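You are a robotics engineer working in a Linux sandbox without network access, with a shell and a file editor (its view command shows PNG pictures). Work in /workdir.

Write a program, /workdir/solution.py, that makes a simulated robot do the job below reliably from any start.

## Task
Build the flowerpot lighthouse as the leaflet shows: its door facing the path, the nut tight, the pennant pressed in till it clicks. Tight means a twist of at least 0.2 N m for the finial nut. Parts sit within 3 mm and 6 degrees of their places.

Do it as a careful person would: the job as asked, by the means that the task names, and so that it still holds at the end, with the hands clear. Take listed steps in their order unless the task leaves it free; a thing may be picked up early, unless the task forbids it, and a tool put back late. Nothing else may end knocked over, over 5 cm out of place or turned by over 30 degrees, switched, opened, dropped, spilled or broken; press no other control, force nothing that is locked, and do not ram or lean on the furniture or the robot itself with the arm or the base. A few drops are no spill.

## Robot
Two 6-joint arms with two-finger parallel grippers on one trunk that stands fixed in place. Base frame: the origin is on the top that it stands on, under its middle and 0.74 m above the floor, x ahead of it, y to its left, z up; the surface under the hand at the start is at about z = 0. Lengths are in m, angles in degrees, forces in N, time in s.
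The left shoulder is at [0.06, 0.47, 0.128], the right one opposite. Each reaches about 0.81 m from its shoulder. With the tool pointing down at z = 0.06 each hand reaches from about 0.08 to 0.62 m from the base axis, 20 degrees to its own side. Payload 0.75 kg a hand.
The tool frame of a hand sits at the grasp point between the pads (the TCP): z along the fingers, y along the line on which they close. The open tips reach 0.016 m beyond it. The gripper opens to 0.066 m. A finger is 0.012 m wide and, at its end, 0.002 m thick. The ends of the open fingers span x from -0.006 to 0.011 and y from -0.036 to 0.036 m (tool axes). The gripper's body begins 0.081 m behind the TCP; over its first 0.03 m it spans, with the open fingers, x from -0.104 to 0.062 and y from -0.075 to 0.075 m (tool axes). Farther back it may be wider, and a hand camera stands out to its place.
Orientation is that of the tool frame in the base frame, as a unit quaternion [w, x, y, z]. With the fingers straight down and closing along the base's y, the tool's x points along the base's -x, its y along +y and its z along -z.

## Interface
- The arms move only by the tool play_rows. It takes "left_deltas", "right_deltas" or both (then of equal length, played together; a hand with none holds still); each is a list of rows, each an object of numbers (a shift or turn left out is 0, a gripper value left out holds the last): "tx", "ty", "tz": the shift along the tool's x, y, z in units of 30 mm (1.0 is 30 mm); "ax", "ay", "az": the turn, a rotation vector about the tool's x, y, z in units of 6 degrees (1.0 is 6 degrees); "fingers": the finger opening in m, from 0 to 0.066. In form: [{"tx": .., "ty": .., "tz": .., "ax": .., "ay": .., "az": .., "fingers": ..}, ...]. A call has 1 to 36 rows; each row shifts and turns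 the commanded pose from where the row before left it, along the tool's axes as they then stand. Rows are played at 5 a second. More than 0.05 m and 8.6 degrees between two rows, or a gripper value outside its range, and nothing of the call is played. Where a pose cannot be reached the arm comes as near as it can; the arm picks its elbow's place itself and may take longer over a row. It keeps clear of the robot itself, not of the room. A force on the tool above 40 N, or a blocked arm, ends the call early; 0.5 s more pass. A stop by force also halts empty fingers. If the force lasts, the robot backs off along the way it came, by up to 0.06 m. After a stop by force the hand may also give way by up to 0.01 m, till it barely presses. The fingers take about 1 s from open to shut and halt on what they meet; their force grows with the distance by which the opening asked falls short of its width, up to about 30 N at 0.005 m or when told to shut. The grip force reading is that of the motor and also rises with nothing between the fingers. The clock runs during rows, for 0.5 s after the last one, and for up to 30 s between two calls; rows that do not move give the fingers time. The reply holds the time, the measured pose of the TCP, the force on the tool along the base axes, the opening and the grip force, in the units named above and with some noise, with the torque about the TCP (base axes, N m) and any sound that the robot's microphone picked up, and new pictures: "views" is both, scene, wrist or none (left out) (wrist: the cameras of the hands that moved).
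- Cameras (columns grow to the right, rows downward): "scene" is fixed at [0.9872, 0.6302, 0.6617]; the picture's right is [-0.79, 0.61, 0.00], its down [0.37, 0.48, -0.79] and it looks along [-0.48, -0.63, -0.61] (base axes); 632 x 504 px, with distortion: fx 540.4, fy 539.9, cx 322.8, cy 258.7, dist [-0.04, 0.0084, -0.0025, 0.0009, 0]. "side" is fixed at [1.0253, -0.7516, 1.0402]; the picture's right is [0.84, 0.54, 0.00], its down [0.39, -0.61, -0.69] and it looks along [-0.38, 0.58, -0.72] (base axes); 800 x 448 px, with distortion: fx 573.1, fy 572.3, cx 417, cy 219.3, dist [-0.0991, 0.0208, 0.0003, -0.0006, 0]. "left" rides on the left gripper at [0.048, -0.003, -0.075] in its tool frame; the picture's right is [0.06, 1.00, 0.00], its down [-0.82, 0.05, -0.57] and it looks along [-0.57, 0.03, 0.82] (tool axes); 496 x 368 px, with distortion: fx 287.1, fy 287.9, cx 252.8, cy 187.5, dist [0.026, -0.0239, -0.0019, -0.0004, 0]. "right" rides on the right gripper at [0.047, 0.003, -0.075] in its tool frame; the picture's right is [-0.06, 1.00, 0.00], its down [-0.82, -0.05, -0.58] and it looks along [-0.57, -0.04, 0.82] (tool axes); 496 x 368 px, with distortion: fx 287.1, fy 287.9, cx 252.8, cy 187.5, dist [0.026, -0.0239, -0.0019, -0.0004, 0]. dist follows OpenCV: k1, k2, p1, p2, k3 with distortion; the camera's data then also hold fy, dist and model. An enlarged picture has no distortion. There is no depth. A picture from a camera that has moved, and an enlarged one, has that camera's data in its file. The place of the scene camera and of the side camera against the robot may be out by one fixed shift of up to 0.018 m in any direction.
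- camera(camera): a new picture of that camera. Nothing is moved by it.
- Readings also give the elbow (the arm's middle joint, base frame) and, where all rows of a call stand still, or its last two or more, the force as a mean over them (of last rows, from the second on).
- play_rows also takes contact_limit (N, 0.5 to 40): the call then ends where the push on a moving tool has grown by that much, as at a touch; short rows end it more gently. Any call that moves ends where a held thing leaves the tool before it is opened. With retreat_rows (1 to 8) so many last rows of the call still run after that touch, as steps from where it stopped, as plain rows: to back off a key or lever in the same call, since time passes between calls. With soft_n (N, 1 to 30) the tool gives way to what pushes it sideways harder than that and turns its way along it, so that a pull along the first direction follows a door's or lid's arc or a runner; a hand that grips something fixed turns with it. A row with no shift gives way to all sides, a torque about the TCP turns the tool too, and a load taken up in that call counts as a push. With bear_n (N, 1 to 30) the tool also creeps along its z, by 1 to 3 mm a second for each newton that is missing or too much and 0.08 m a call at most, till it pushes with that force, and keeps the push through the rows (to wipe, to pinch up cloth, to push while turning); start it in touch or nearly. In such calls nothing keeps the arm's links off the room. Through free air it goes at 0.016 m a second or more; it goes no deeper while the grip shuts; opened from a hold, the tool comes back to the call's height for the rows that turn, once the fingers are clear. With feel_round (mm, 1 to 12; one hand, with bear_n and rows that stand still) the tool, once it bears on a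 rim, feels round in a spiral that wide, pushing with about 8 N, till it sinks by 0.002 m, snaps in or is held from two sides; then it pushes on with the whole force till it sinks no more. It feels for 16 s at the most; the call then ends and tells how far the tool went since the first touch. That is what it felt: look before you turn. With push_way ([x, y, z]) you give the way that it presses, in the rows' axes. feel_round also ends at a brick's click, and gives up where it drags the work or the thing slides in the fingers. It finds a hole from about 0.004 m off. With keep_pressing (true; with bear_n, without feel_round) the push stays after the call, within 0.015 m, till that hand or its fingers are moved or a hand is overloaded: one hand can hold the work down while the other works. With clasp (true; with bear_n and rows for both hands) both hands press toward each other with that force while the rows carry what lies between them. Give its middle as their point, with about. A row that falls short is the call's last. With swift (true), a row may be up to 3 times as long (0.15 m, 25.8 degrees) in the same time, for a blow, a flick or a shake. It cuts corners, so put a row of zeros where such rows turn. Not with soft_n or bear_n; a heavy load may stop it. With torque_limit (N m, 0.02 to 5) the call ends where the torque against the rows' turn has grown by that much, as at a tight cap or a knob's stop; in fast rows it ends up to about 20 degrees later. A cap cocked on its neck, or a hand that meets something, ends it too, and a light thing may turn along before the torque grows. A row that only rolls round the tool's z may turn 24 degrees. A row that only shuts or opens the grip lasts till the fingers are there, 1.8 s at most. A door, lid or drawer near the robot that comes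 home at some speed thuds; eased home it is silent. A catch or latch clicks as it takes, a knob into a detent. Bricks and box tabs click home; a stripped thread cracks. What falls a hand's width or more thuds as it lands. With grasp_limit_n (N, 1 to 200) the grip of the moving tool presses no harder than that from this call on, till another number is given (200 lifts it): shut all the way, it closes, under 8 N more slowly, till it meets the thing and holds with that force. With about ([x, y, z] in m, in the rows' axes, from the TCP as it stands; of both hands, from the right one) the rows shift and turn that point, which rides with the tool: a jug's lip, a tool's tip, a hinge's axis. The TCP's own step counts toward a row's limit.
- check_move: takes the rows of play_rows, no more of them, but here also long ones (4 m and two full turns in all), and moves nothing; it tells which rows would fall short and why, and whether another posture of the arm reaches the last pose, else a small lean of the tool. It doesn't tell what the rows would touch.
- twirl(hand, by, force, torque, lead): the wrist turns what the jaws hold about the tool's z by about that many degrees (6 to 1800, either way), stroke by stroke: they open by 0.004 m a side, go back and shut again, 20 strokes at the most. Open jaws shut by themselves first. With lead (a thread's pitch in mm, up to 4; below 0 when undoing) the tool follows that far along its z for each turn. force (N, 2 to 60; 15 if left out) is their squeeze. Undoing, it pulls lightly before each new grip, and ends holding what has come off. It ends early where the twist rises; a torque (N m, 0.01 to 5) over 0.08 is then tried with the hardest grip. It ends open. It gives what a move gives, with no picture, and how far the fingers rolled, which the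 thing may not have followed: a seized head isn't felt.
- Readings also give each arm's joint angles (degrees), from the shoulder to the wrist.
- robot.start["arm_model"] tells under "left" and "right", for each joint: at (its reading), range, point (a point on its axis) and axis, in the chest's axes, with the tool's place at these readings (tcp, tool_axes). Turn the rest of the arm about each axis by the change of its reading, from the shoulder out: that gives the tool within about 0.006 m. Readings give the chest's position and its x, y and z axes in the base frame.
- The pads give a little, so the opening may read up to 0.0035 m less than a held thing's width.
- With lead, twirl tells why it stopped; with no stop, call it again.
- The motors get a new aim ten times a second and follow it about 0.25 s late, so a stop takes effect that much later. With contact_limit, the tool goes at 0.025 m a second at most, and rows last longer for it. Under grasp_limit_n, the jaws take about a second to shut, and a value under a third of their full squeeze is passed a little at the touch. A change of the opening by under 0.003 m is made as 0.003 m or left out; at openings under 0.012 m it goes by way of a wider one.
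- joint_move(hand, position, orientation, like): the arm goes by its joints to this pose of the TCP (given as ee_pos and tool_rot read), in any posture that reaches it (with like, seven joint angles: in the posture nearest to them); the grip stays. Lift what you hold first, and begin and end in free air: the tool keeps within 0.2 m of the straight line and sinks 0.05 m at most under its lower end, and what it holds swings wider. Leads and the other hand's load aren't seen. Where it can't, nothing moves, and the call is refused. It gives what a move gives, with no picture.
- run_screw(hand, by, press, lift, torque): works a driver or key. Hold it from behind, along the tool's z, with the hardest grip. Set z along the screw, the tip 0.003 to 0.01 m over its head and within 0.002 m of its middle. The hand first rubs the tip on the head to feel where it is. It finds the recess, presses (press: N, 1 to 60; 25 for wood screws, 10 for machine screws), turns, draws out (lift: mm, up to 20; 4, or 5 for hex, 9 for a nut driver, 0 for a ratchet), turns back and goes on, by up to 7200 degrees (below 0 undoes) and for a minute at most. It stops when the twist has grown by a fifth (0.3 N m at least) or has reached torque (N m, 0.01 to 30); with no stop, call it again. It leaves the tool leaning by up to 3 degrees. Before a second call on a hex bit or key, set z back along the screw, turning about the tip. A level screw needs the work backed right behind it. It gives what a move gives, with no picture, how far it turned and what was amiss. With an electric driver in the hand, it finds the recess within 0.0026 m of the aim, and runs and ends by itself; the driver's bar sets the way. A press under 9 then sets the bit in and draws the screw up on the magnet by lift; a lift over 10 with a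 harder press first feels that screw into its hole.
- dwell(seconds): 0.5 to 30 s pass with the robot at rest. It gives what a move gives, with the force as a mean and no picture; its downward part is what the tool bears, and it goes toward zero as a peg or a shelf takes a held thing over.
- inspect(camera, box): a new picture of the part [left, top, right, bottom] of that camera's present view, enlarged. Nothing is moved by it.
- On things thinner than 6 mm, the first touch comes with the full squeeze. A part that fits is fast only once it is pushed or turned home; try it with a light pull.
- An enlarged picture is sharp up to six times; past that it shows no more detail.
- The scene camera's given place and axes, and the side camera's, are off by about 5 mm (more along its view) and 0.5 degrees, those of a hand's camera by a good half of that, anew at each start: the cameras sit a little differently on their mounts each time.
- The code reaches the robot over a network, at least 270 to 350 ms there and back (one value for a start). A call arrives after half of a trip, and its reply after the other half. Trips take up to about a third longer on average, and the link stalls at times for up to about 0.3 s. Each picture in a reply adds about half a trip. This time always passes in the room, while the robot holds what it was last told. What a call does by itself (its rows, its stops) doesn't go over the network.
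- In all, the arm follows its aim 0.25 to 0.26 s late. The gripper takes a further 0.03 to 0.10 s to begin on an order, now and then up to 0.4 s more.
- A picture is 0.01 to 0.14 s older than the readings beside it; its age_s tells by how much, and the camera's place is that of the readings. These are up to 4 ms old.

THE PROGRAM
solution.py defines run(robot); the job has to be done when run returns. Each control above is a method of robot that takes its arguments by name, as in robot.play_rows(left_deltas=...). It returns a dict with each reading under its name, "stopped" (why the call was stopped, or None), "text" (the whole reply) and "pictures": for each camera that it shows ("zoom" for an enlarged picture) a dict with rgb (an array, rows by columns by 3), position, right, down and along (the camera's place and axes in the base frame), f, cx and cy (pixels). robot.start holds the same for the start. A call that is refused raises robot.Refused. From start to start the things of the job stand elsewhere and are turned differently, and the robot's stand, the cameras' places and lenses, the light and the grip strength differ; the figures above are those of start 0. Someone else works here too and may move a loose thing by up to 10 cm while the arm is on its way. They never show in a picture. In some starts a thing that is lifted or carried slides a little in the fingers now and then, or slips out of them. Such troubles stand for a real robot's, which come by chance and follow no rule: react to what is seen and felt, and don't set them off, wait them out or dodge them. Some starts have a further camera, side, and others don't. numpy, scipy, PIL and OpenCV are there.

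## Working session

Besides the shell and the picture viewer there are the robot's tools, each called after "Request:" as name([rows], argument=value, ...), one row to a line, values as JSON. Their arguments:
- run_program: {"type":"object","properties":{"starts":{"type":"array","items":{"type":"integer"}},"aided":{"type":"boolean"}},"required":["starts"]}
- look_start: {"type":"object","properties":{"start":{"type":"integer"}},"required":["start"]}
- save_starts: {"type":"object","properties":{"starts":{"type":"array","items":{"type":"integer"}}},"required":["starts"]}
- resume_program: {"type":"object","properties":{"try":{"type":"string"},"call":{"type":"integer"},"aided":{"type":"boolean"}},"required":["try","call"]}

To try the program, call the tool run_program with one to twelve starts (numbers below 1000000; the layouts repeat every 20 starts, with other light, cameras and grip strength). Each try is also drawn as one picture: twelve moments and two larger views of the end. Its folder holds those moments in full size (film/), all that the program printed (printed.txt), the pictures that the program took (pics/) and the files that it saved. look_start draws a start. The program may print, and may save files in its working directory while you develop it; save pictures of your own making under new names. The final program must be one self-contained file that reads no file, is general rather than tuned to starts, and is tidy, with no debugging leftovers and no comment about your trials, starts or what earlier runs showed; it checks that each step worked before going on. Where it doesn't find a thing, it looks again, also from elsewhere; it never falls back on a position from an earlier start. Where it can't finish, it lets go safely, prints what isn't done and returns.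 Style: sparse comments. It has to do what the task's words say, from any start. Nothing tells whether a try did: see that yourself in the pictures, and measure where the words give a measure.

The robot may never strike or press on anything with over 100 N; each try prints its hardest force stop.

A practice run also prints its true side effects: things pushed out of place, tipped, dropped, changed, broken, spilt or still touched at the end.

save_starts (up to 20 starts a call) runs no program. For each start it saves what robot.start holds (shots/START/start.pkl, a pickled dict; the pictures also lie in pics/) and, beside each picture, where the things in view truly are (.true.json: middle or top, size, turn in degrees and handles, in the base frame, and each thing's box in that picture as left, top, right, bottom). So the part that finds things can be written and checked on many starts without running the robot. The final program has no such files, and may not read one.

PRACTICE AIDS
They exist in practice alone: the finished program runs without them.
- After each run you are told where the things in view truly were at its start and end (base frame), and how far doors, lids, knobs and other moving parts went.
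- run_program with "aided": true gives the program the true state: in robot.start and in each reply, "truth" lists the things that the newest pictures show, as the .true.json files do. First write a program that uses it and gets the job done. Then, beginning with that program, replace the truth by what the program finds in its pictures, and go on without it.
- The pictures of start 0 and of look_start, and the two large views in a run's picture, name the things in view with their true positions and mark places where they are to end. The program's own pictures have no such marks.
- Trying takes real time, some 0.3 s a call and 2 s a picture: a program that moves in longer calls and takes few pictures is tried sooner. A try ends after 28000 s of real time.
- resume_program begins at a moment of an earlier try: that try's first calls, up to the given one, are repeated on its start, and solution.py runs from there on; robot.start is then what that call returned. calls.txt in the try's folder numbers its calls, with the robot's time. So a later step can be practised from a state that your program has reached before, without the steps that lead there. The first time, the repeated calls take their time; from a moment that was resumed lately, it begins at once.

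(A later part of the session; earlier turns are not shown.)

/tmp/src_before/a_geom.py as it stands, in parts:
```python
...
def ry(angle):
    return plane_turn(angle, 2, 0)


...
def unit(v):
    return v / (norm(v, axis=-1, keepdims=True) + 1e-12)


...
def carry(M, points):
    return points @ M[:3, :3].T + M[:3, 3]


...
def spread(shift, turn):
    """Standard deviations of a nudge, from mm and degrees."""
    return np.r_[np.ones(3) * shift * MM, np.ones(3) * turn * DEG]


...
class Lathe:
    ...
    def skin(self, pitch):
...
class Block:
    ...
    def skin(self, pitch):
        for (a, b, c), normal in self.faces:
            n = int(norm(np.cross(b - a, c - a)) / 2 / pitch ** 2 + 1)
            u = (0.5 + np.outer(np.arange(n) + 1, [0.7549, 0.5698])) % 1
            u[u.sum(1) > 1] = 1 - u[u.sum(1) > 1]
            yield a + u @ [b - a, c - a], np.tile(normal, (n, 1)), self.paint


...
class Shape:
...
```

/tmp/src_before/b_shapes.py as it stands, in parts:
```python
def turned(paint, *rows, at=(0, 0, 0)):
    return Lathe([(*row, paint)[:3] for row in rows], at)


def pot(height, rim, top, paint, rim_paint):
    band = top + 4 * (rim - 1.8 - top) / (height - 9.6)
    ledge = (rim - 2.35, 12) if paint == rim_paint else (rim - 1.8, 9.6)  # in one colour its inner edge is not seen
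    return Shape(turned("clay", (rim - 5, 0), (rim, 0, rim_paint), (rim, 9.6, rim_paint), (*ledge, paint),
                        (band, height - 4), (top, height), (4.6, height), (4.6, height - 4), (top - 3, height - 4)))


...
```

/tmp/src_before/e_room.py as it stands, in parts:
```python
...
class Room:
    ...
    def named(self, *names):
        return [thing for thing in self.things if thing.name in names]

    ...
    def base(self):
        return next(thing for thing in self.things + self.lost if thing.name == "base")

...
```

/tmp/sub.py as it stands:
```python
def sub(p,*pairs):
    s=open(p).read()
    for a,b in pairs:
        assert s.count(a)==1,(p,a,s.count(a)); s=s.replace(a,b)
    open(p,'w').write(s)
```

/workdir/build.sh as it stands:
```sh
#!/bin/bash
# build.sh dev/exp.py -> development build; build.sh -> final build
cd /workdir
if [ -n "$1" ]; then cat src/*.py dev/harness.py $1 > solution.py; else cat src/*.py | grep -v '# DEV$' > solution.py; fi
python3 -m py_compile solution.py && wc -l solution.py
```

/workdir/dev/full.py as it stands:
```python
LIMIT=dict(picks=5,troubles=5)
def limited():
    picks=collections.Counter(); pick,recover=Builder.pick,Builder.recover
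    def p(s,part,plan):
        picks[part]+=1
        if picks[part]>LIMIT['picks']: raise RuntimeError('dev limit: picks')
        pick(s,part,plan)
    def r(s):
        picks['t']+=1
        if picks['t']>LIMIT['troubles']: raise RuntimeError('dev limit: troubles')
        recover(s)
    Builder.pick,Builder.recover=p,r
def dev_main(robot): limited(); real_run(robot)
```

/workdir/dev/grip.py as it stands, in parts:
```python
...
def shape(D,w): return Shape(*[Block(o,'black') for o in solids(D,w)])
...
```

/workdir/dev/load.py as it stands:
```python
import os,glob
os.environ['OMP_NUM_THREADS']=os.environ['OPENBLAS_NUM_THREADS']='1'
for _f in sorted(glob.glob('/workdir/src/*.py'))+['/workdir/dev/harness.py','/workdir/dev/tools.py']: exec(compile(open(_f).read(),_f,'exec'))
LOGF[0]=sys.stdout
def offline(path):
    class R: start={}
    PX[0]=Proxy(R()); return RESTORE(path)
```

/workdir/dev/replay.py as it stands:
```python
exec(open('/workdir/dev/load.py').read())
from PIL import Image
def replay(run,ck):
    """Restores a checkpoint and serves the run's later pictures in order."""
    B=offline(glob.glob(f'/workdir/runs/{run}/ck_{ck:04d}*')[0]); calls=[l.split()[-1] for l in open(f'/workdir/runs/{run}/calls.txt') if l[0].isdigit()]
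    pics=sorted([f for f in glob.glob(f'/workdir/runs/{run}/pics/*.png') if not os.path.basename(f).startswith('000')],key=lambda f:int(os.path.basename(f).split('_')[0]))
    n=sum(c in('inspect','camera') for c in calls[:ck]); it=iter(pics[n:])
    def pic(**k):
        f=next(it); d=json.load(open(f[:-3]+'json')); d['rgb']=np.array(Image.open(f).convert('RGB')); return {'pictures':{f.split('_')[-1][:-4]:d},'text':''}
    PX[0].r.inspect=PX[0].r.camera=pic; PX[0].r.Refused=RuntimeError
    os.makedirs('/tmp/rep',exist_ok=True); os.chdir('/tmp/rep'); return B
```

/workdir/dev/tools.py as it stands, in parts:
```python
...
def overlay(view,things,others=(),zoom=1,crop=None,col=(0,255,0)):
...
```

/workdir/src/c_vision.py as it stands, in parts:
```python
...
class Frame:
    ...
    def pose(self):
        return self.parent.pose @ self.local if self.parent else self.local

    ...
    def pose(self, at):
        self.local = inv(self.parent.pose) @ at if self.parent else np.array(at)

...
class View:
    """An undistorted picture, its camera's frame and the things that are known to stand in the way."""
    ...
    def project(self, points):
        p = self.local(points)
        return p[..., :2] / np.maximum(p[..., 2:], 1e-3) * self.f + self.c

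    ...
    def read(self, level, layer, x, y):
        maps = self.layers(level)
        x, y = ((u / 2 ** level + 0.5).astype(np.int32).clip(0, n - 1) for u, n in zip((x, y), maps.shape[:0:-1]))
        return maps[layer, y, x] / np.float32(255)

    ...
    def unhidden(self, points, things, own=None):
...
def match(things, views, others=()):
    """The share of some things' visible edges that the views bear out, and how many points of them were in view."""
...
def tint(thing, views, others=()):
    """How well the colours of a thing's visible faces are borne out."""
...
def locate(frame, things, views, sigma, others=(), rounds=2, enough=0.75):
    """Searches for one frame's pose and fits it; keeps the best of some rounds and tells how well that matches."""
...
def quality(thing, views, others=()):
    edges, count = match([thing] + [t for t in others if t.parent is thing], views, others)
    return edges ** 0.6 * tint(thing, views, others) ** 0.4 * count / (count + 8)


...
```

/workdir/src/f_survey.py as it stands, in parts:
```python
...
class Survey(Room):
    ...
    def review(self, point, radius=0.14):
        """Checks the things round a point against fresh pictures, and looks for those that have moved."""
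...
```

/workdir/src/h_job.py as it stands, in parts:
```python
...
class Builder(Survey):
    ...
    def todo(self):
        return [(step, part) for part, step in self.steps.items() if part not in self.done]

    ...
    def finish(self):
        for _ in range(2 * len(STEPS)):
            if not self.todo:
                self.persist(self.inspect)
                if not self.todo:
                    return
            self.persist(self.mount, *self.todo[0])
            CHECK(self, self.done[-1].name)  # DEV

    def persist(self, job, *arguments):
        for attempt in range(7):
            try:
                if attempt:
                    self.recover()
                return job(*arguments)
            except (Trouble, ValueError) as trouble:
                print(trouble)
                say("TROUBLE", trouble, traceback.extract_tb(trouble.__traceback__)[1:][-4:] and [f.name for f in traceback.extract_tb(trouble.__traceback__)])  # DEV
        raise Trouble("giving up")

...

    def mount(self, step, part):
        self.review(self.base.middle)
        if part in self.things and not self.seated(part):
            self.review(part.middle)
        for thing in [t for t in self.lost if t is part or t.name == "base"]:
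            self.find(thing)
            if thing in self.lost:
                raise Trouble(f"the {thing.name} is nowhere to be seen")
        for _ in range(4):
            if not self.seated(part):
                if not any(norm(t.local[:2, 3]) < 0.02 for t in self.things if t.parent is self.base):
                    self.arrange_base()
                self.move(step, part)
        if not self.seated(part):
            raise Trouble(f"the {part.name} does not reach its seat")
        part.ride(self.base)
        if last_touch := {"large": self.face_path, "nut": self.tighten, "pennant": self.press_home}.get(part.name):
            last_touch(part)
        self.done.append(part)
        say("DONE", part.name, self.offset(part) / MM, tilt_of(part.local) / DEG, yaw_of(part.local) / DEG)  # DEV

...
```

```bash
cd /workdir && cat >> dev/replay.py <<'E'
def picture(run,call):
    calls=[l.split()[-1] for l in open(f'/workdir/runs/{run}/calls.txt') if l[0].isdigit()]
    pics=sorted([f for f in glob.glob(f'/workdir/runs/{run}/pics/*.png') if not os.path.basename(f).startswith('000')],key=lambda f:int(os.path.basename(f).split('_')[0]))
    f=pics[sum(c in('inspect','camera') for c in calls[:call])-1]; d=json.load(open(f[:-3]+'json')); d['rgb']=np.array(Image.open(f).convert('RGB')); return d
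E
cat > /tmp/t1.py <<'E'
exec(open('/workdir/dev/replay.py').read())
B=offline('runs/042_start1003/ck_0443_spacer.pkl'); run='042_start1003'
sm=B.named('small')[0]; rest=[t for t in B.things if t is not sm]
sm.pose=pose(ry(np.pi),(0.5589,-0.2227,0.044)); ims=[]
for calls in ((472,473),(503,504)):
    vs=[View(picture(run,c),B.cameras[n]) for c,n in zip(calls,B.cameras)]
    locate(sm,[sm],vs,spread(2,2),rest)
    print(sm.middle,match([sm],vs,rest),tint(sm,vs,rest),quality(sm,vs,rest))
    for v in vs:
        ims.append(overlay(v,[sm],rest,500,1.1))
        p,n,pa=sm.shape.skin(sm.shape.size/16); P=carry(sm.pose,p); N=n@sm.pose[:3,:3].T
        k=(np.sum(N*unit(v.eye-P),1)>0.2)&v.unhidden(P,[sm],sm)
        for name,sel in (('annulus',p[:,2]<1e-4),('inner',(np.sum(n[:,:2]*p[:,:2],1)<-1e-4)&(p[:,2]>0.004)),('floor',(n[:,2]<-.99)&(p[:,2]>0.02))):
            if (k&sel).sum()>3:
                x,y=v.project(P[k&sel]).round().astype(int).T; r,g,b=np.log(v.rgb[y,x]+10.).T; t=np.c_[(r+g+b)/3,r-b,2*g-r-b]; print(name,len(t),np.median(t,0),t.std(0))
cv2.imwrite('/tmp/m.png',np.vstack([np.hstack(ims[:2]),np.hstack(ims[2:])]))
E
python3 /tmp/t1.py
```

```text
[ 0.56 -0.22  0.02] (0.6410762166161557, 431) 0.43923510429864326 0.5410499558813155
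annulus 119 [ 5.23  0.05 -0.  ] [0.71 0.41 0.18]
inner 299 [ 4.05  0.86 -0.3 ] [0.5  0.29 0.12]
floor 34 [ 4.24  0.72 -0.27] [0.53 0.15 0.09]
annulus 119 [5.31 0.06 0.02] [0.63 0.36 0.13]
inner 261 [ 3.87  1.05 -0.35] [0.27 0.22 0.11]
floor 7 [ 3.67  0.79 -0.23] [0.74 0.33 0.16]
[ 0.56 -0.22  0.02] (0.5858975885565525, 430) 0.3786598175257734 0.48304440919650904
annulus 119 [5.11 0.04 0.  ] [0.76 0.44 0.21]
inner 297 [ 4.05  0.88 -0.3 ] [0.48 0.32 0.11]
floor 34 [ 4.26  0.75 -0.28] [0.42 0.15 0.09]
annulus 119 [5.21 0.07 0.01] [0.61 0.4  0.14]
inner 261 [ 3.86  1.05 -0.35] [0.28 0.24 0.1 ]
floor 9 [ 3.77  0.8  -0.17] [0.74 0.43 0.14]
```

View /tmp/m.png

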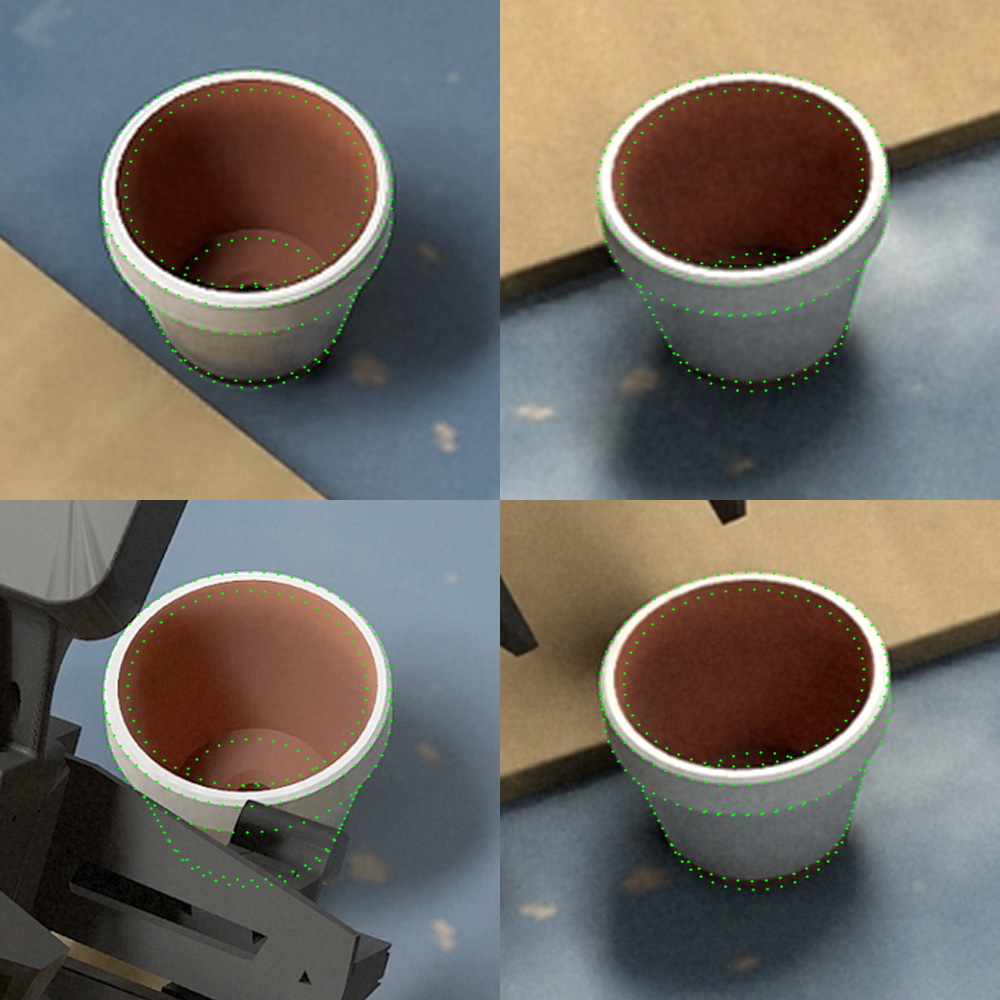

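```bash
cd /workdir && cat > /tmp/e.py <<'E'
exec(open('dev/sub.py').read())
sub('src/b_shapes.py',('''    return Shape(turned("clay", (rim - 5, 0), (rim, 0, rim_paint), (rim, 9.6, rim_paint), (*ledge, paint),
                        (band, height - 4), (top, height), (4.6, height), (4.6, height - 4), (top - 3, height - 4)))
''','''    return Shape(turned(rim_paint, (rim - 3, 0), (rim, 0), (rim, 9.6), (*ledge, paint), (band, height - 4, "clay"),
                        (top, height, "clay"), (4.6, height, "clay"), (4.6, height - 4, "shade"),
                        (top - 3, height - 4, "shade")))
'''))
sub('src/h_job.py',('''            self.persist(self.mount, *self.todo[0])
''','''            self.persist(self.mount)
'''),('''    def persist(self, job, *arguments):''','''    def persist(self, job):'''),('return job(*arguments)','return job()'),
('''    def mount(self, step, part):
        self.review(self.base.middle)
''','''    def mount(self):
        """Does the first step that is not done, or has come undone."""
        self.review(self.base.middle)
        step, part = self.todo[0]
'''))
E
python3 /tmp/e.py; python3 /tmp/t1.py | grep -v "^annulus\|^inner\|^floor"; grep -n "persist\|\.mount(" dev/*.py | head; sed -n 1,40p dev/tsurvey.py | cut -c1-220; nproc
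```

```text
[ 0.56 -0.22  0.02] (0.7775057882308963, 447) 0.8433169972306739 0.78906839098387
[ 0.56 -0.22  0.02] (0.6930699343004266, 444) 0.772826801170595 0.7111212241683198
dev/e14.py:25:    while B.todo[0][0].name!='nut': B.persist(B.mount,*B.todo[0])
dev/harness.py:41:    def persistent_id(s,o):
dev/harness.py:54:    def persistent_load(s,p): return None if p[0]=='none' else PX[0] if p[0]=='robot' else globals()[p[1]] if p[0]=='class' else globals()[p[0]][p[1]]
exec(open('/workdir/dev/load.py').read()); exec(open('/workdir/dev/data.py').read())
verbose='-v' in sys.argv
if not verbose: say=lambda *a:None
def LOG(room,tag,arm,views,things,score,d): TXT.append('%s%.2f'%(tag[0],score)); say(tag,score,d/spread(1,1))
def errors(room,D):
    T=true_things(all_truth(D)); b=[r for r in T if r.name=='base'][0]; M=b.pose@inv(room.base.pose); txt=''
    for t in room.things:
        c=[(norm(carry(M,t.middle)-r.middle)/MM,abs(min(tilt_of(t.pose)/DEG,180-tilt_of(t.pose)/DEG)-min(r.t['tilt'],180-r.t['tilt']))) for r in T if r.name==t.name and t.name in PARTS]
        d,a=min(c,default=(0,0))
        if d>(6 if '-1' in sys.argv else 2) or a>5: txt+=' %s[%.0fmm %.0fd]'%(t.name,d,a)
    return txt
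for s in [int(a) for a in sys.argv[1:] if a[0]!='-']:
    D=data(s); robot=Fake(D)
    if '-1' in sys.argv: robot.start['pictures'].pop('side')
    robot=robot; room=Survey(robot); t0=time.process_time(); TXT=[]; queue={a.name:[w for w in D['wrist'] if w['arm']==a.name] for a in room.arms}; now={}
    def put(arm,w):
        now[arm.name]=w; k=room.arms.index(arm); arm.q,arm.opening=w['q'][k],w['opening'][k]; arm.arrange(arm.q,arm.opening)
    def travel(arm,q,*a):
        arm.chain=Chain(arm.sign,arm.errors); Q=queue[arm.name]
        while Q[0]['opening'][room.arms.index(arm)]<0.05: Q.pop(0)
        put(arm,Q.pop(0))
    def grip(arm,op):
        if op<WIDE and queue[arm.name][0]['opening'][room.arms.index(arm)]<0.05: put(arm,queue[arm.name].pop(0))
    room.travel=travel; room.park=lambda a:None; Arm.grip=grip; cam=robot.camera
    robot.camera=lambda camera:{'pictures':{camera:now[camera]['picture']}} if camera in now else cam(camera)
    def SURVEYED(room,views):
        TXT.append(errors(room,D)+' |')
        if len(views)<3: cv2.imwrite(f'/tmp/sv{s}.png',np.hstack([cv2.resize(o:=overlay(v,room.things),(int(o.shape[1]*900/o.shape[0]),900),interpolation=cv2.INTER_AREA) for v in views]))
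    try: room.survey()
    except Exception as e: TXT.append(repr(e))
    res=[np.abs([gap(a.chain.tool(q)@a.camera.local,seen)/spread(1,1) for q,seen,_ in a.sightings] or [[0]*6]).max(0) for a in room.arms]
    print(s,'%.0fs'%(time.process_time()-t0),*TXT,'lost',[t.name for t in room.lost],'clutter',[(t.shape.box[:,:2]*100).round().ravel().tolist() for t in room.named('clutter')],'res',[(round(r[:3].max(),1),round(r[3:].ma
    if '-w' in sys.argv: pickle.dump(dict(cams={n:c.pose for n,c in room.cameras.items()},things=[(t.name,t.pose if t.name!='clutter' else t.shape.solids[0].corners) for t in room.things],errors=[a.errors for a in room.a
2
```

```bash
cd /workdir && head -12 dev/data.py | cut -c1-250; (python3 dev/tsurvey.py 0 1 2 3 4 > /tmp/s1.txt 2>&1 &) ; python3 dev/tsurvey.py 5 6 7 8 9 > /tmp/s2.txt 2>&1; sleep 20; cut -c1-200 /tmp/s1.txt /tmp/s2.txt
```

```text
def data(s): return pickle.load(open(glob.glob(f'/workdir/runs/0[23][90]_start{s}/data.pkl')[0],'rb'))
class Fake:
    """Replays gathered tiles: an enlarged picture is the stored tile nearest to the box."""
    def __init__(s,D): s.D=D; s.start=D['start']
    def camera(s,camera): return {'pictures':{camera:s.start['pictures'][camera]}}
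    def inspect(s,camera,box):
        L=s.start['pictures'][camera]; u=(np.reshape(box,(2,2)).mean(0)-(L['cx'],L['cy']))/L['f']; u=u/(1+L['dist'][0]*u@u)
        size=np.array(L['rgb'].shape[1::-1])
        return {'pictures':{'zoom':min((p for p,_ in s.D['tiles'][camera]),key=lambda p:norm((size/2-(p['cx'],p['cy']))/p['f']-u))}}
def all_truth(D):
    return list(D['start']['truth'])+[t for n in D['tiles'] for _,tr in D['tiles'][n] for t in tr or []]
def reference(s):
Still running in the background as job /tmp/bash_jobs.1000/8863f483ea15 (pid 12853).
```

```bash
cd /workdir && cut -c1-260 /tmp/s1.txt /tmp/s2.txt
```

```text
0 95s  | l0.61 f0.59 f0.46 l0.64 f0.59 f0.45 l0.65 l0.71 l0.57 f0.67 f0.46 l0.63 f0.65 f0.48 l0.60 l0.61  | lost [] clutter [[23.0, 46.0, 38.0, 64.0]] res [(0.9, 0.35), (0.7, 0.19)]
1 90s  medium[3mm 0d] small[3mm 0d] spacer[3mm 0d] | l0.51 f0.50 f0.42 l0.59 f0.60 f0.47 l0.52 l0.56 l0.59 f0.58 f0.41 l0.61 f0.61 f0.42 l0.60 l0.63  medium[3mm 0d] small[3mm 0d] spacer[3mm 0d] | lost [] clutter [[26.0, 48.0, 39.0, 64.0]] res [(1.3, 0.25), (0.
2 91s  small[3mm 0d] saucer[3mm 0d] tree[2mm 0d] spacer[2mm 0d] spacer[2mm 0d] | l0.58 f0.65 f0.48 l0.61 f0.62 f0.47 l0.64 l0.65 l0.63 f0.61 f0.44 l0.67 f0.66 f0.47 l0.64 l0.67  small[2mm 0d] saucer[3mm 0d] tree[2mm 0d] spacer[2mm 0d] spacer[2mm 0d] | lost [] 
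3 124s  small[2mm 0d] saucer[3mm 0d] roof[2mm 0d] nut[2mm 0d] pennant[3mm 1d] spacer[2mm 1d] tube[3mm 0d] | l0.70 f0.63 f0.50 l0.66 f0.68 f0.51 l0.69 l0.71 l0.60 f0.66 f0.46 l0.63 f0.67 f0.48 l0.63 l0.64  small[2mm 0d] saucer[3mm 0d] roof[2mm 0d] tree[2mm 0d] 
4 117s  roof[2mm 0d] pennant[2mm 1d] | l0.63 f0.64 f0.45 l0.64 f0.64 f0.46 l0.63 l0.61 l0.62 f0.66 f0.44 l0.64 f0.66 f0.42 l0.63 l0.60  roof[2mm 0d] hut[2mm 0d] pennant[3mm 1d] bead[2mm 1d] | lost [] clutter [[26.0, 40.0, 34.0, 47.0], [50.0, 61.0, 60.0, 69.0]]
5 97s  | l0.59 f0.58 f0.45 l0.58 f0.68 f0.49 l0.56 l0.61 l0.65 f0.67 f0.51 l0.65 f0.65 f0.50 l0.70 l0.68  | lost [] clutter [[24.0, 51.0, 38.0, 64.0]] res [(0.5, 0.18), (1.1, 0.16)]
6 97s  small[2mm 0d] bead[3mm 0d] pennant[2mm 0d] | l0.64 f0.71 f0.51 l0.66 f0.68 f0.51 l0.66 l0.72 l0.63 f0.67 f0.45 l0.64 f0.64 f0.47 l0.62 l0.60  small[2mm 0d] bead[2mm 0d] | lost [] clutter [[24.0, 51.0, 37.0, 65.0]] res [(0.7, 0.29), (0.8, 0.2)]
7 89s  medium[2mm 0d] saucer[2mm 0d] hut[3mm 0d] bead[3mm 0d] nut[2mm 1d] pennant[3mm 1d] spacer[3mm 0d] spacer[2mm 0d] tube[2mm 0d] | l0.64 f0.59 f0.43 l0.64 f0.59 f0.47 l0.59 l0.63 l0.66 f0.64 f0.46 l0.73 f0.66 f0.48 l0.68 l0.67  medium[2mm 0d] saucer[2mm 0d
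8 131s  | l0.54 f0.58 f0.42 l0.54 f0.64 f0.44 l0.54 l0.55 l0.58 f0.64 f0.45 l0.61 f0.68 f0.45 l0.65 l0.59  | lost [] clutter [[26.0, 41.0, 32.0, 51.0], [51.0, 61.0, 60.0, 69.0]] res [(0.8, 0.12), (0.5, 0.17)]
9 114s  large[2mm 0d] medium[2mm 0d] small[3mm 0d] tree[2mm 0d] spacer[2mm 0d] spacer[2mm 0d] | l0.59 f0.68 f0.53 l0.56 f0.64 f0.52 l0.61 l0.55 l0.62 f0.69 f0.52 l0.66 f0.68 f0.52 l0.67 l0.65  large[2mm 0d] medium[2mm 0d] small[3mm 0d] spacer[2mm 0d] spacer[2m
```

```bash
cd /workdir && sed -i 's/^LIMIT=dict(picks=5,troubles=5)/LIMIT=dict(picks=8,troubles=10)/' dev/harness.py && ./build.sh dev/full.py && df -h /workdir | tail -1 && du -sh runs
```

```text
2444 solution.py
/dev/vda        252G   17G   65G  21% /
15G	runs
```

Request:
run_program(starts=[1010,1011,1012,1013,1014,1015,1016,1017,1018,1019])

```text
start 1010: the program ran to its end; ended at 1995 s after 1046 calls; force stops 0; side effects: none; picture: runs/045_start1010/film.png
truly, at the start (base frame, m): lighthouse base middle [0.497, -0.003, 0.116], turned 88.0 degrees; large tower pot middle [0.63, -0.346, 0.04], turned 2.0 degrees; medium tower pot middle [0.431, -0.295, 0.036], turned -99.0 degrees; small tower pot middle [0.516, -0.163, 0.032], turned -3.0 degrees; wooden spacer middle [0.511, -0.358, 0.028], turned -32.0 degrees; wooden spacer middle [0.652, -0.148, 0.019], turned -61.0 degrees; gallery saucer middle [0.388, 0.263, 0.016], turned 11.0 degrees; lamp bead middle [0.332, 0.342, 0.011], turned 63.0 degrees; lantern tube middle [0.563, 0.137, 0.022], turned -132.0 degrees; lantern roof middle [0.444, 0.162, 0.019], turned -67.0 degrees; toy hut middle [0.612, 0.216, 0.029], turned -75.0 degrees; toy tree middle [0.644, 0.281, 0.04], turned -142.0 degrees; finial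 nut middle [0.434, 0.403, 0.017], turned 172.0 degrees; blue pennant middle [0.556, 0.323, 0.013], turned -145.0 degrees; leaflet middle [0.213, -0.036, 0.133], turned 84.0 degrees; ware board middle [0.513, 0.269, 0.012], turned 90.0 degrees
truly, at the end (base frame, m): lighthouse base middle [0.438, 0.002, 0.116], turned 170.0 degrees; large tower pot middle [0.438, 0.003, 0.055], turned 170.0 degrees; medium tower pot middle [0.438, 0.003, 0.102], turned 27.0 degrees; small tower pot middle [0.438, 0.002, 0.149], turned 70.0 degrees; wooden spacer middle [0.438, 0.003, 0.148], turned 95.0 degrees; wooden spacer middle [0.438, 0.002, 0.105], turned -34.0 degrees; gallery saucer middle [0.438, 0.002, 0.179], turned 75.0 degrees; lamp bead middle [0.438, 0.003, 0.188], turned 118.0 degrees; lantern tube middle [0.438, 0.002, 0.193], turned -179.0 degrees; lantern roof middle [0.437, 0.002, 0.213], turned 2.0 degrees; toy hut middle [0.37, 0.028, 0.044], turned 169.0 degrees; toy tree middle [0.51, 0.007, 0.043], turned 156.0 degrees; finial nut middle [0.438, 0.002, 0.236], turned 51.0 degrees; blue pennant middle [0.426, 0.005, 0.262], turned 168.0 degrees; tea towel middle [0.317, 0.554, 0.018], its own corners [[0.324, 0.541, 0.001], [0.37, 0.646, 0.005], [0.361, 0.639, 0.014], [0.209, 0.478, 0.001]], 30% lying open; ware board middle [0.501, -0.28, 0.005], turned 93.0 degrees
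the left arm stopped: stopped in row 6 (left hand): the held thing left the tool; the commanded pose is now the measured one
cpu 356.937820177

start 1011: the program ran to its end; ended at 1887 s after 952 calls; force stops 0; side effects: none; picture: runs/045_start1011/film.png
truly, at the start (base frame, m): lighthouse base middle [0.472, -0.104, 0.116], turned 90.0 degrees; large tower pot middle [0.43, -0.315, 0.04], turned -44.0 degrees; medium tower pot middle [0.489, -0.473, 0.036], turned -87.0 degrees; small tower pot middle [0.617, -0.327, 0.032], turned -43.0 degrees; wooden spacer middle [0.534, -0.376, 0.028], turned -120.0 degrees; wooden spacer middle [0.602, -0.479, 0.028], turned -154.0 degrees; gallery saucer middle [0.376, 0.151, 0.016], turned 5.0 degrees; lamp bead middle [0.385, 0.244, 0.02], turned 131.0 degrees; lantern tube middle [0.425, 0.036, 0.021], turned -168.0 degrees; lantern roof middle [0.582, 0.285, 0.019], turned 96.0 degrees; toy hut middle [0.549, 0.029, 0.024], turned -76.0 degrees; toy tree middle [0.538, 0.213, 0.04], turned 99.0 degrees; finial nut middle [0.432, 0.303, 0.017], turned 70.0 degrees; blue pennant middle [0.48, 0.049, 0.01], turned -51.0 degrees; ware board middle [0.5, 0.17, 0.012], turned 90.0 degrees; tea towel middle [0.317, 0.454, 0.018], its own corners [[0.324, 0.441, 0.001], [0.37, 0.546, 0.005], [0.361, 0.539, 0.014], [0.209, 0.378, 0.001]], 30% lying open
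truly, at the end (base frame, m): lighthouse base middle [0.383, -0.1, 0.116], turned 68.0 degrees; large tower pot middle [0.384, -0.1, 0.055], turned 69.0 degrees; medium tower pot middle [0.383, -0.1, 0.102], turned -62.0 degrees; small tower pot middle [0.384, -0.1, 0.149], turned -38.0 degrees; wooden spacer middle [0.383, -0.099, 0.148], turned -86.0 degrees; wooden spacer middle [0.383, -0.1, 0.105], turned -124.0 degrees; gallery saucer middle [0.384, -0.099, 0.179], turned 63.0 degrees; lamp bead middle [0.384, -0.1, 0.188], turned 69.0 degrees; lantern tube middle [0.384, -0.101, 0.193], turned 167.0 degrees; lantern roof middle [0.384, -0.1, 0.213], turned 106.0 degrees; toy hut middle [0.421, -0.038, 0.044], turned -112.0 degrees; toy tree middle [0.374, -0.171, 0.043], turned 81.0 degrees; finial nut middle [0.383, -0.1, 0.236], turned -42.0 degrees; blue pennant middle [0.388, -0.089, 0.262], turned 68.0 degrees; tea towel middle [0.317, 0.454, 0.018], its own corners [[0.324, 0.441, 0.001], [0.37, 0.546, 0.005], [0.361, 0.539, 0.014], [0.209, 0.378, 0.001]], 30% lying open; ware board middle [0.488, -0.388, 0.005], turned 91.0 degrees
cpu 347.320269195

start 1012: the program ran to its end; ended at 1891 s after 980 calls; force stops 0; side effects: none; picture: runs/045_start1012/film.png
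truly, at the start (base frame, m): lighthouse base middle [0.538, -0.1, 0.116], turned -142.0 degrees; large tower pot middle [0.511, -0.279, 0.04], turned -86.0 degrees; medium tower pot middle [0.507, -0.478, 0.036], turned -171.0 degrees; small tower pot middle [0.61, -0.334, 0.032], turned -148.0 degrees; wooden spacer middle [0.596, -0.25, 0.028], turned -86.0 degrees; wooden spacer middle [0.655, -0.256, 0.028], turned -60.0 degrees; gallery saucer middle [0.44, 0.112, 0.016], turned 0.0 degrees; lamp bead middle [0.423, 0.27, 0.02], turned -129.0 degrees; lantern tube middle [0.698, 0.205, 0.025], turned -178.0 degrees; lantern roof middle [0.562, 0.18, 0.019], turned 96.0 degrees; toy hut middle [0.605, 0.117, 0.029], turned -54.0 degrees; toy tree middle [0.631, 0.227, 0.04], turned -126.0 degrees; finial nut middle [0.489, 0.192, 0.022], turned 166.0 degrees; blue pennant middle [0.608, 0.295, 0.008], turned -64.0 degrees; leaflet middle [0.171, 0.83, 0.133], turned 90.0 degrees; tea towel middle [0.367, 0.454, 0.018], its own corners [[0.374, 0.44, 0.001], [0.42, 0.546, 0.005], [0.412, 0.539, 0.014], [0.259, 0.378, 0.001]], 30% lying open
truly, at the end (base frame, m): lighthouse base middle [0.448, -0.038, 0.116], turned 171.0 degrees; large tower pot middle [0.449, -0.037, 0.055], turned 171.0 degrees; medium tower pot middle [0.448, -0.038, 0.102], turned -28.0 degrees; small tower pot middle [0.448, -0.038, 0.149], turned -149.0 degrees; wooden spacer middle [0.449, -0.037, 0.105], turned -60.0 degrees; wooden spacer middle [0.449, -0.038, 0.148], turned -38.0 degrees; gallery saucer middle [0.448, -0.037, 0.179], turned 63.0 degrees; lamp bead middle [0.449, -0.038, 0.188], turned 72.0 degrees; lantern tube middle [0.449, -0.038, 0.193], turned 136.0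 degrees; lantern roof middle [0.449, -0.038, 0.213], turned 119.0 degrees; toy hut middle [0.381, -0.014, 0.044], turned 171.0 degrees; toy tree middle [0.52, -0.031, 0.043], turned -174.0 degrees; finial nut middle [0.448, -0.038, 0.236], turned 96.0 degrees; blue pennant middle [0.437, -0.036, 0.262], turned 170.0 degrees; tea towel middle [0.367, 0.454, 0.018], its own corners [[0.374, 0.44, 0.001], [0.42, 0.546, 0.005], [0.412, 0.539, 0.014], [0.259, 0.378, 0.001]], 30% lying open; ware board middle [0.544, -0.364, 0.005], turned 95.0 degrees
cpu 358.287610883

start 1013: the program ran to its end; ended at 1916 s after 981 calls; force stops 0; side effects: none; picture: runs/045_start1013/film.png
truly, at the start (base frame, m): lighthouse base middle [0.476, -0.087, 0.116], turned 163.0 degrees; large tower pot middle [0.656, -0.422, 0.038], turned 15.0 degrees; medium tower pot middle [0.463, -0.438, 0.036], turned 175.0 degrees; small tower pot middle [0.624, -0.315, 0.032], turned 32.0 degrees; wooden spacer middle [0.548, -0.276, 0.028], turned -89.0 degrees; wooden spacer middle [0.542, -0.464, 0.028], turned -64.0 degrees; gallery saucer middle [0.39, 0.171, 0.016], turned -132.0 degrees; lamp bead middle [0.263, 0.131, 0.011], turned -110.0 degrees; lantern tube middle [0.651, 0.123, 0.022], turned -92.0 degrees; lantern roof middle [0.469, 0.08, 0.019], turned 167.0 degrees; toy hut middle [0.566, 0.301, 0.026], turned 151.0 degrees; toy tree middle [0.456, 0.282, 0.04], turned 70.0 degrees; finial nut middle [0.563, 0.217, 0.022], turned -94.0 degrees; blue pennant middle [0.62, 0.278, 0.013], turned -108.0 degrees; leaflet middle [0.187, -0.124, 0.133], turned 89.0 degrees; ware board middle [0.5, 0.17, 0.012], turned 90.0 degrees
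truly, at the end (base frame, m): lighthouse base middle [0.41, -0.028, 0.116], turned 173.0 degrees; large tower pot middle [0.411, -0.028, 0.055], turned 171.0 degrees; medium tower pot middle [0.411, -0.028, 0.102], turned 86.0 degrees; small tower pot middle [0.41, -0.028, 0.149], turned 81.0 degrees; wooden spacer middle [0.41, -0.028, 0.105], turned -73.0 degrees; wooden spacer middle [0.41, -0.028, 0.148], turned -34.0 degrees; gallery saucer middle [0.41, -0.028, 0.179], turned -67.0 degrees; lamp bead middle [0.41, -0.028, 0.188], turned -15.0 degrees; lantern tube middle [0.411, -0.029, 0.193], turned -157.0 degrees; lantern roof middle [0.41, -0.028, 0.213], turned -153.0 degrees; toy hut middle [0.341, -0.008, 0.044], turned -7.0 degrees; toy tree middle [0.482, -0.018, 0.043], turned -110.0 degrees; finial nut middle [0.41, -0.028, 0.236], turned -167.0 degrees; blue pennant middle [0.398, -0.026, 0.262], turned 173.0 degrees; tea towel middle [0.317, 0.454, 0.018], its own corners [[0.324, 0.441, 0.001], [0.37, 0.546, 0.005], [0.361, 0.539, 0.014], [0.209, 0.378, 0.001]], 30% lying open; ware board middle [0.499, -0.391, 0.005], turned 92.0 degrees
the right arm stopped: stopped in row 7 (right hand): the held thing left the tool; the commanded pose is now the measured one
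cpu 367.99230458399995

start 1014: the program ran to its end; ended at 1826 s after 951 calls; force stops 0; side effects: none; picture: runs/045_start1014/film.png
truly, at the start (base frame, m): lighthouse base middle [0.471, -0.038, 0.116], turned -178.0 degrees; large tower pot middle [0.442, -0.237, 0.04], turned -62.0 degrees; medium tower pot middle [0.486, -0.388, 0.036], turned -38.0 degrees; small tower pot middle [0.647, -0.428, 0.029], turned -137.0 degrees; wooden spacer middle [0.635, -0.29, 0.028], turned 48.0 degrees; wooden spacer middle [0.565, -0.379, 0.028], turned 176.0 degrees; gallery saucer middle [0.398, 0.144, 0.016], turned 63.0 degrees; lamp bead middle [0.317, 0.251, 0.011], turned 162.0 degrees; lantern tube middle [0.598, 0.314, 0.025], turned 60.0 degrees; lantern roof middle [0.637, 0.119, 0.019], turned -120.0 degrees; toy hut middle [0.638, 0.24, 0.029], turned 156.0 degrees; toy tree middle [0.48, 0.321, 0.031], turned 126.0 degrees; finial nut middle [0.534, 0.233, 0.022], turned -140.0 degrees; blue pennant middle [0.535, 0.162, 0.013], turned 112.0 degrees; leaflet middle [0.232, -0.054, 0.133], turned 92.0 degrees; tea towel middle [0.317, 0.504, 0.018], its own corners [[0.324, 0.49, 0.001], [0.37, 0.596, 0.005], [0.362, 0.589, 0.014], [0.209, 0.428, 0.001]], 30% lying open
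truly, at the end (base frame, m): lighthouse base middle [0.419, -0.034, 0.116], turned 92.0 degrees; large tower pot middle [0.419, -0.034, 0.055], turned 93.0 degrees; medium tower pot middle [0.419, -0.035, 0.102], turned -178.0 degrees; small tower pot middle [0.419, -0.035, 0.149], turned -105.0 degrees; wooden spacer middle [0.419, -0.035, 0.105], turned -20.0 degrees; wooden spacer middle [0.419, -0.034, 0.148], turned -168.0 degrees; gallery saucer middle [0.418, -0.034, 0.179], turned 151.0 degrees; lamp bead middle [0.419, -0.034, 0.188], turned -121.0 degrees; lantern tube middle [0.418, -0.033, 0.193], turned -80.0 degrees; lantern roof middle [0.418, -0.034, 0.213], turned -162.0 degrees; toy hut middle [0.428, 0.037, 0.044], turned 93.0 degrees; toy tree middle [0.44, -0.103, 0.043], turned -122.0 degrees; finial nut middle [0.419, -0.034, 0.236], turned 146.0 degrees; blue pennant middle [0.418, -0.022, 0.262], turned 92.0 degrees; tea towel middle [0.317, 0.504, 0.018], its own corners [[0.324, 0.49, 0.001], [0.37, 0.596, 0.005], [0.362, 0.589, 0.014], [0.209, 0.428, 0.001]], 30% lying open; ware board middle [0.496, -0.321, 0.005], turned 88.0 degrees
cpu 353.350422665

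start 1015: the program ran to its end; ended at 2011 s after 1005 calls; force stops 0; side effects: none; picture: runs/045_start1015/film.png
truly, at the start (base frame, m): lighthouse base middle [0.502, -0.1, 0.116], turned -3.0 degrees; large tower pot middle [0.429, -0.447, 0.04], turned -42.0 degrees; medium tower pot middle [0.651, -0.466, 0.032], turned -133.0 degrees; small tower pot middle [0.633, -0.315, 0.032], turned -22.0 degrees; wooden spacer middle [0.436, -0.361, 0.028], turned -76.0 degrees; wooden spacer middle [0.592, -0.383, 0.028], turned -65.0 degrees; gallery saucer middle [0.421, 0.112, 0.016], turned 178.0 degrees; lamp bead middle [0.364, 0.272, 0.02], turned -108.0 degrees; lantern tube middle [0.655, 0.147, 0.021], turned -175.0 degrees; lantern roof middle [0.591, 0.271, 0.019], turned -71.0 degrees; toy hut middle [0.424, 0.325, 0.016], turned 98.0 degrees; toy tree middle [0.426, 0.226, 0.04], turned 73.0 degrees; finial nut middle [0.614, 0.064, 0.022], turned 61.0 degrees; blue pennant middle [0.55, 0.026, 0.004], turned -66.0 degrees; leaflet middle [0.193, -0.08, 0.133], turned 88.0 degrees; ware board middle [0.5, 0.17, 0.012], turned 90.0 degrees
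truly, at the end (base frame, m): lighthouse base middle [0.409, -0.071, 0.116], turned 100.0 degrees; large tower pot middle [0.409, -0.07, 0.055], turned 100.0 degrees; medium tower pot middle [0.409, -0.071, 0.102], turned -90.0 degrees; small tower pot middle [0.409, -0.071, 0.149], turned -9.0 degrees; wooden spacer middle [0.409, -0.071, 0.148], turned -61.0 degrees; wooden spacer middle [0.409, -0.071, 0.105], turned -11.0 degrees; gallery saucer middle [0.409, -0.071, 0.179], turned -114.0 degrees; lamp bead middle [0.408, -0.072, 0.188], turned -159.0 degrees; lantern tube middle [0.409, -0.069, 0.193], turned 135.0 degrees; lantern roof middle [0.409, -0.07, 0.213], turned -46.0 degrees; toy hut middle [0.408, 0.001, 0.044], turned -80.0 degrees; toy tree middle [0.438, -0.137, 0.043], turned 179.0 degrees; finial nut middle [0.409, -0.071, 0.236], turned 87.0 degrees; blue pennant middle [0.407, -0.059, 0.262], turned 99.0 degrees; tea towel middle [0.317, 0.454, 0.018], its own corners [[0.324, 0.44, 0.001], [0.37, 0.546, 0.005], [0.362, 0.539, 0.014], [0.209, 0.378, 0.001]], 30% lying open; ware board middle [0.503, -0.352, 0.005], turned 89.0 degrees
the pennant is not between the fingers
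cpu 421.98905412399995

start 1016: the program ran to its end; ended at 1943 s after 995 calls; force stops 0; side effects: none; picture: runs/045_start1016/film.png
truly, at the start (base frame, m): lighthouse base middle [0.537, -0.012, 0.116], turned 161.0 degrees; large tower pot middle [0.52, -0.281, 0.04], turned -12.0 degrees; medium tower pot middle [0.425, -0.33, 0.036], turned 90.0 degrees; small tower pot middle [0.619, -0.353, 0.032], turned 17.0 degrees; wooden spacer middle [0.594, -0.189, 0.028], turned -83.0 degrees; wooden spacer middle [0.457, -0.401, 0.019], turned 100.0 degrees; gallery saucer middle [0.368, 0.361, 0.016], turned 6.0 degrees; lamp bead middle [0.415, 0.289, 0.02], turned -107.0 degrees; lantern tube middle [0.49, 0.179, 0.025], turned 88.0 degrees; lantern roof middle [0.495, 0.268, 0.019], turned 5.0 degrees; toy hut middle [0.613, 0.333, 0.029], turned -171.0 degrees; toy tree middle [0.536, 0.344, 0.04], turned -24.0 degrees; finial nut middle [0.547, 0.207, 0.022], turned -156.0 degrees; blue pennant middle [0.591, 0.2, 0.013], turned 126.0 degrees; leaflet middle [0.189, -0.011, 0.133], turned 83.0 degrees; ware board middle [0.492, 0.253, 0.012], turned 88.0 degrees
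truly, at the end (base frame, m): lighthouse base middle [0.42, 0.02, 0.116], turned 175.0 degrees; large tower pot middle [0.42, 0.019, 0.055], turned 174.0 degrees; medium tower pot middle [0.42, 0.02, 0.102], turned -144.0 degrees; small tower pot middle [0.42, 0.02, 0.149], turned 46.0 degrees; wooden spacer middle [0.42, 0.02, 0.105], turned -67.0 degrees; wooden spacer middle [0.42, 0.02, 0.148], turned -134.0 degrees; gallery saucer middle [0.42, 0.02, 0.179], turned -114.0 degrees; lamp bead middle [0.421, 0.02, 0.188], turned 76.0 degrees; lantern tube middle [0.42, 0.018, 0.193], turned -32.0 degrees; lantern roof middle [0.42, 0.019, 0.213], turned -153.0 degrees; toy hut middle [0.351, 0.038, 0.044], turned 175.0 degrees; toy tree middle [0.492, 0.031, 0.043], turned -107.0 degrees; finial nut middle [0.42, 0.02, 0.236], turned 152.0 degrees; blue pennant middle [0.409, 0.021, 0.262], turned 173.0 degrees; tea towel middle [0.317, 0.554, 0.018], its own corners [[0.324, 0.541, 0.001], [0.37, 0.646, 0.005], [0.361, 0.639, 0.014], [0.209, 0.478, 0.001]], 30% lying open; ware board middle [0.5, -0.27, 0.005], turned 90.0 degrees
cpu 375.536949652

start 1017: the program ran to its end; ended at 2123 s after 1110 calls; force stops 0; side effects: none; picture: runs/045_start1017/film.png
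truly, at the start (base frame, m): lighthouse base middle [0.57, 0.045, 0.116], turned 159.0 degrees; large tower pot middle [0.656, -0.252, 0.038], turned 46.0 degrees; medium tower pot middle [0.467, -0.24, 0.036], turned -94.0 degrees; small tower pot middle [0.657, -0.142, 0.029], turned -16.0 degrees; wooden spacer middle [0.535, -0.273, 0.028], turned 139.0 degrees; wooden spacer middle [0.46, -0.311, 0.028], turned -46.0 degrees; gallery saucer middle [0.365, 0.358, 0.016], turned 73.0 degrees; lamp bead middle [0.349, 0.428, 0.011], turned -43.0 degrees; lantern tube middle [0.646, 0.204, 0.021], turned -33.0 degrees; lantern roof middle [0.486, 0.225, 0.019], turned 21.0 degrees; toy hut middle [0.595, 0.435, 0.029], turned 132.0 degrees; toy tree middle [0.499, 0.438, 0.04], turned 11.0 degrees; finial nut middle [0.454, 0.351, 0.022], turned -132.0 degrees; blue pennant middle [0.519, 0.282, 0.013], turned 171.0 degrees; leaflet middle [0.216, -0.074, 0.133], turned 94.0 degrees; ware board middle [0.501, -0.231, 0.005], turned 91.0 degrees
truly, at the end (base frame, m): lighthouse base middle [0.45, 0.016, 0.116], turned -168.0 degrees; large tower pot middle [0.45, 0.015, 0.055], turned -168.0 degrees; medium tower pot middle [0.449, 0.015, 0.102], turned -178.0 degrees; small tower pot middle [0.45, 0.015, 0.149], turned -4.0 degrees; wooden spacer middle [0.45, 0.015, 0.105], turned 71.0 degrees; wooden spacer middle [0.45, 0.016, 0.148], turned 80.0 degrees; gallery saucer middle [0.45, 0.015, 0.179], turned -83.0 degrees; lamp bead middle [0.45, 0.015, 0.188], turned -128.0 degrees; lantern tube middle [0.45, 0.016, 0.193], turned -61.0 degrees; lantern roof middle [0.449, 0.016, 0.213], turned 97.0 degrees; toy hut middle [0.378, 0.012, 0.044], turned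 13.0 degrees; toy tree middle [0.514, 0.048, 0.043], turned -133.0 degrees; finial nut middle [0.45, 0.016, 0.236], turned -17.0 degrees; blue pennant middle [0.439, 0.013, 0.262], turned -166.0 degrees; tea towel middle [0.317, 0.604, 0.018], its own corners [[0.324, 0.59, 0.001], [0.37, 0.696, 0.005], [0.362, 0.689, 0.014], [0.209, 0.528, 0.001]], 30% lying open; ware board middle [0.503, 0.332, 0.012], turned 90.0 degrees
the hut sits badly in the fingers
the spacer is not where it should be
the left arm stopped: stopped in row 14 (left hand): the held thing left the tool; the commanded pose is now the measured one
cpu 358.02704305500004

start 1018: the program ran to its end; ended at 2010 s after 1048 calls; force stops 0; side effects: none; picture: runs/045_start1018/film.png
truly, at the start (base frame, m): lighthouse base middle [0.529, 0.008, 0.116], turned 160.0 degrees; large tower pot middle [0.424, -0.248, 0.04], turned 139.0 degrees; medium tower pot middle [0.447, -0.36, 0.036], turned -91.0 degrees; small tower pot middle [0.625, -0.265, 0.032], turned 161.0 degrees; wooden spacer middle [0.599, -0.41, 0.009], turned 179.0 degrees; wooden spacer middle [0.587, -0.178, 0.028], turned -1.0 degrees; gallery saucer middle [0.34, 0.305, 0.012], turned -97.0 degrees; lamp bead middle [0.323, 0.371, 0.011], turned -47.0 degrees; lantern tube middle [0.546, 0.398, 0.023], turned -102.0 degrees; lantern roof middle [0.442, 0.165, 0.019], turned 35.0 degrees; toy hut middle [0.625, 0.176, 0.029], turned 26.0 degrees; toy tree middle [0.638, 0.349, 0.04], turned 144.0 degrees; finial nut middle [0.509, 0.117, 0.011], turned 146.0 degrees; blue pennant middle [0.437, 0.281, 0.013], turned 83.0 degrees; leaflet middle [0.214, 0.011, 0.133], turned 91.0 degrees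; ware board middle [0.491, -0.275, 0.005], turned 94.0 degrees
truly, at the end (base frame, m): lighthouse base middle [0.429, 0.003, 0.116], turned 173.0 degrees; large tower pot middle [0.429, 0.003, 0.055], turned 172.0 degrees; medium tower pot middle [0.43, 0.003, 0.102], turned 156.0 degrees; small tower pot middle [0.43, 0.003, 0.149], turned 153.0 degrees; wooden spacer middle [0.43, 0.002, 0.105], turned -63.0 degrees; wooden spacer middle [0.43, 0.002, 0.148], turned 0.0 degrees; gallery saucer middle [0.429, 0.002, 0.179], turned -145.0 degrees; lamp bead middle [0.43, 0.003, 0.188], turned 146.0 degrees; lantern tube middle [0.429, 0.004, 0.193], turned 82.0 degrees; lantern roof middle [0.429, 0.004, 0.213], turned 98.0 degrees; toy hut middle [0.36, 0.024, 0.044], turned -7.0 degrees; toy tree middle [0.501, 0.012, 0.043], turned 72.0 degrees; finial nut middle [0.429, 0.003, 0.236], turned -50.0 degrees; blue pennant middle [0.418, 0.005, 0.262], turned 171.0 degrees; tea towel middle [0.317, 0.554, 0.018], its own corners [[0.324, 0.54, 0.001], [0.37, 0.646, 0.005], [0.362, 0.639, 0.014], [0.209, 0.478, 0.001]], 30% lying open; ware board middle [0.491, -0.275, 0.005], turned 94.0 degrees
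the large is not where it should be
cpu 400.797751192

start 1019: the program ran to its end; ended at 2011 s after 1045 calls; force stops 0; side effects: none; picture: runs/045_start1019/film.png
truly, at the start (base frame, m): lighthouse base middle [0.578, -0.087, 0.116], turned 144.0 degrees; large tower pot middle [0.479, -0.32, 0.04], turned 95.0 degrees; medium tower pot middle [0.488, -0.434, 0.036], turned 95.0 degrees; small tower pot middle [0.625, -0.48, 0.032], turned -114.0 degrees; wooden spacer middle [0.641, -0.392, 0.028], turned -31.0 degrees; wooden spacer middle [0.562, -0.409, 0.028], turned -172.0 degrees; gallery saucer middle [0.465, 0.095, 0.016], turned 90.0 degrees; lamp bead middle [0.442, 0.178, 0.02], turned 49.0 degrees; lantern tube middle [0.55, 0.095, 0.025], turned 90.0 degrees; lantern roof middle [0.574, 0.176, 0.019], turned -99.0 degrees; toy hut middle [0.684, 0.074, 0.029], turned -89.0 degrees; toy tree middle [0.664, 0.241, 0.04], turned 80.0 degrees; finial nut middle [0.586, 0.304, 0.017], turned 1.0 degrees; blue pennant middle [0.502, 0.177, 0.013], turned 61.0 degrees; leaflet middle [0.281, 0.0, 0.133], turned 89.0 degrees; ware board middle [0.55, 0.17, 0.012], turned 90.0 degrees
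truly, at the end (base frame, m): lighthouse base middle [0.5, -0.028, 0.116], turned 176.0 degrees; large tower pot middle [0.5, -0.029, 0.055], turned 179.0 degrees; medium tower pot middle [0.5, -0.028, 0.102], turned -89.0 degrees; small tower pot middle [0.5, -0.029, 0.149], turned -14.0 degrees; wooden spacer middle [0.5, -0.028, 0.105], turned 33.0 degrees; wooden spacer middle [0.5, -0.028, 0.148], turned -40.0 degrees; gallery saucer middle [0.5, -0.028, 0.179], turned 122.0 degrees; lamp bead middle [0.5, -0.028, 0.188], turned 67.0 degrees; lantern tube middle [0.501, -0.03, 0.193], turned 111.0 degrees; lantern roof middle [0.501, -0.029, 0.213], turned -68.0 degrees; toy hut middle [0.43, -0.011, 0.044], turned 176.0 degrees; toy tree middle [0.572, -0.015, 0.043], turned 29.0 degrees; finial nut middle [0.5, -0.028, 0.236], turned -66.0 degrees; blue pennant middle [0.489, -0.027, 0.262], turned 175.0 degrees; tea towel middle [0.367, 0.454, 0.018], its own corners [[0.374, 0.44, 0.001], [0.42, 0.546, 0.005], [0.412, 0.539, 0.014], [0.259, 0.378, 0.001]], 30% lying open; ware board middle [0.558, -0.368, 0.005], turned 95.0 degrees
cpu 348.852322284
```

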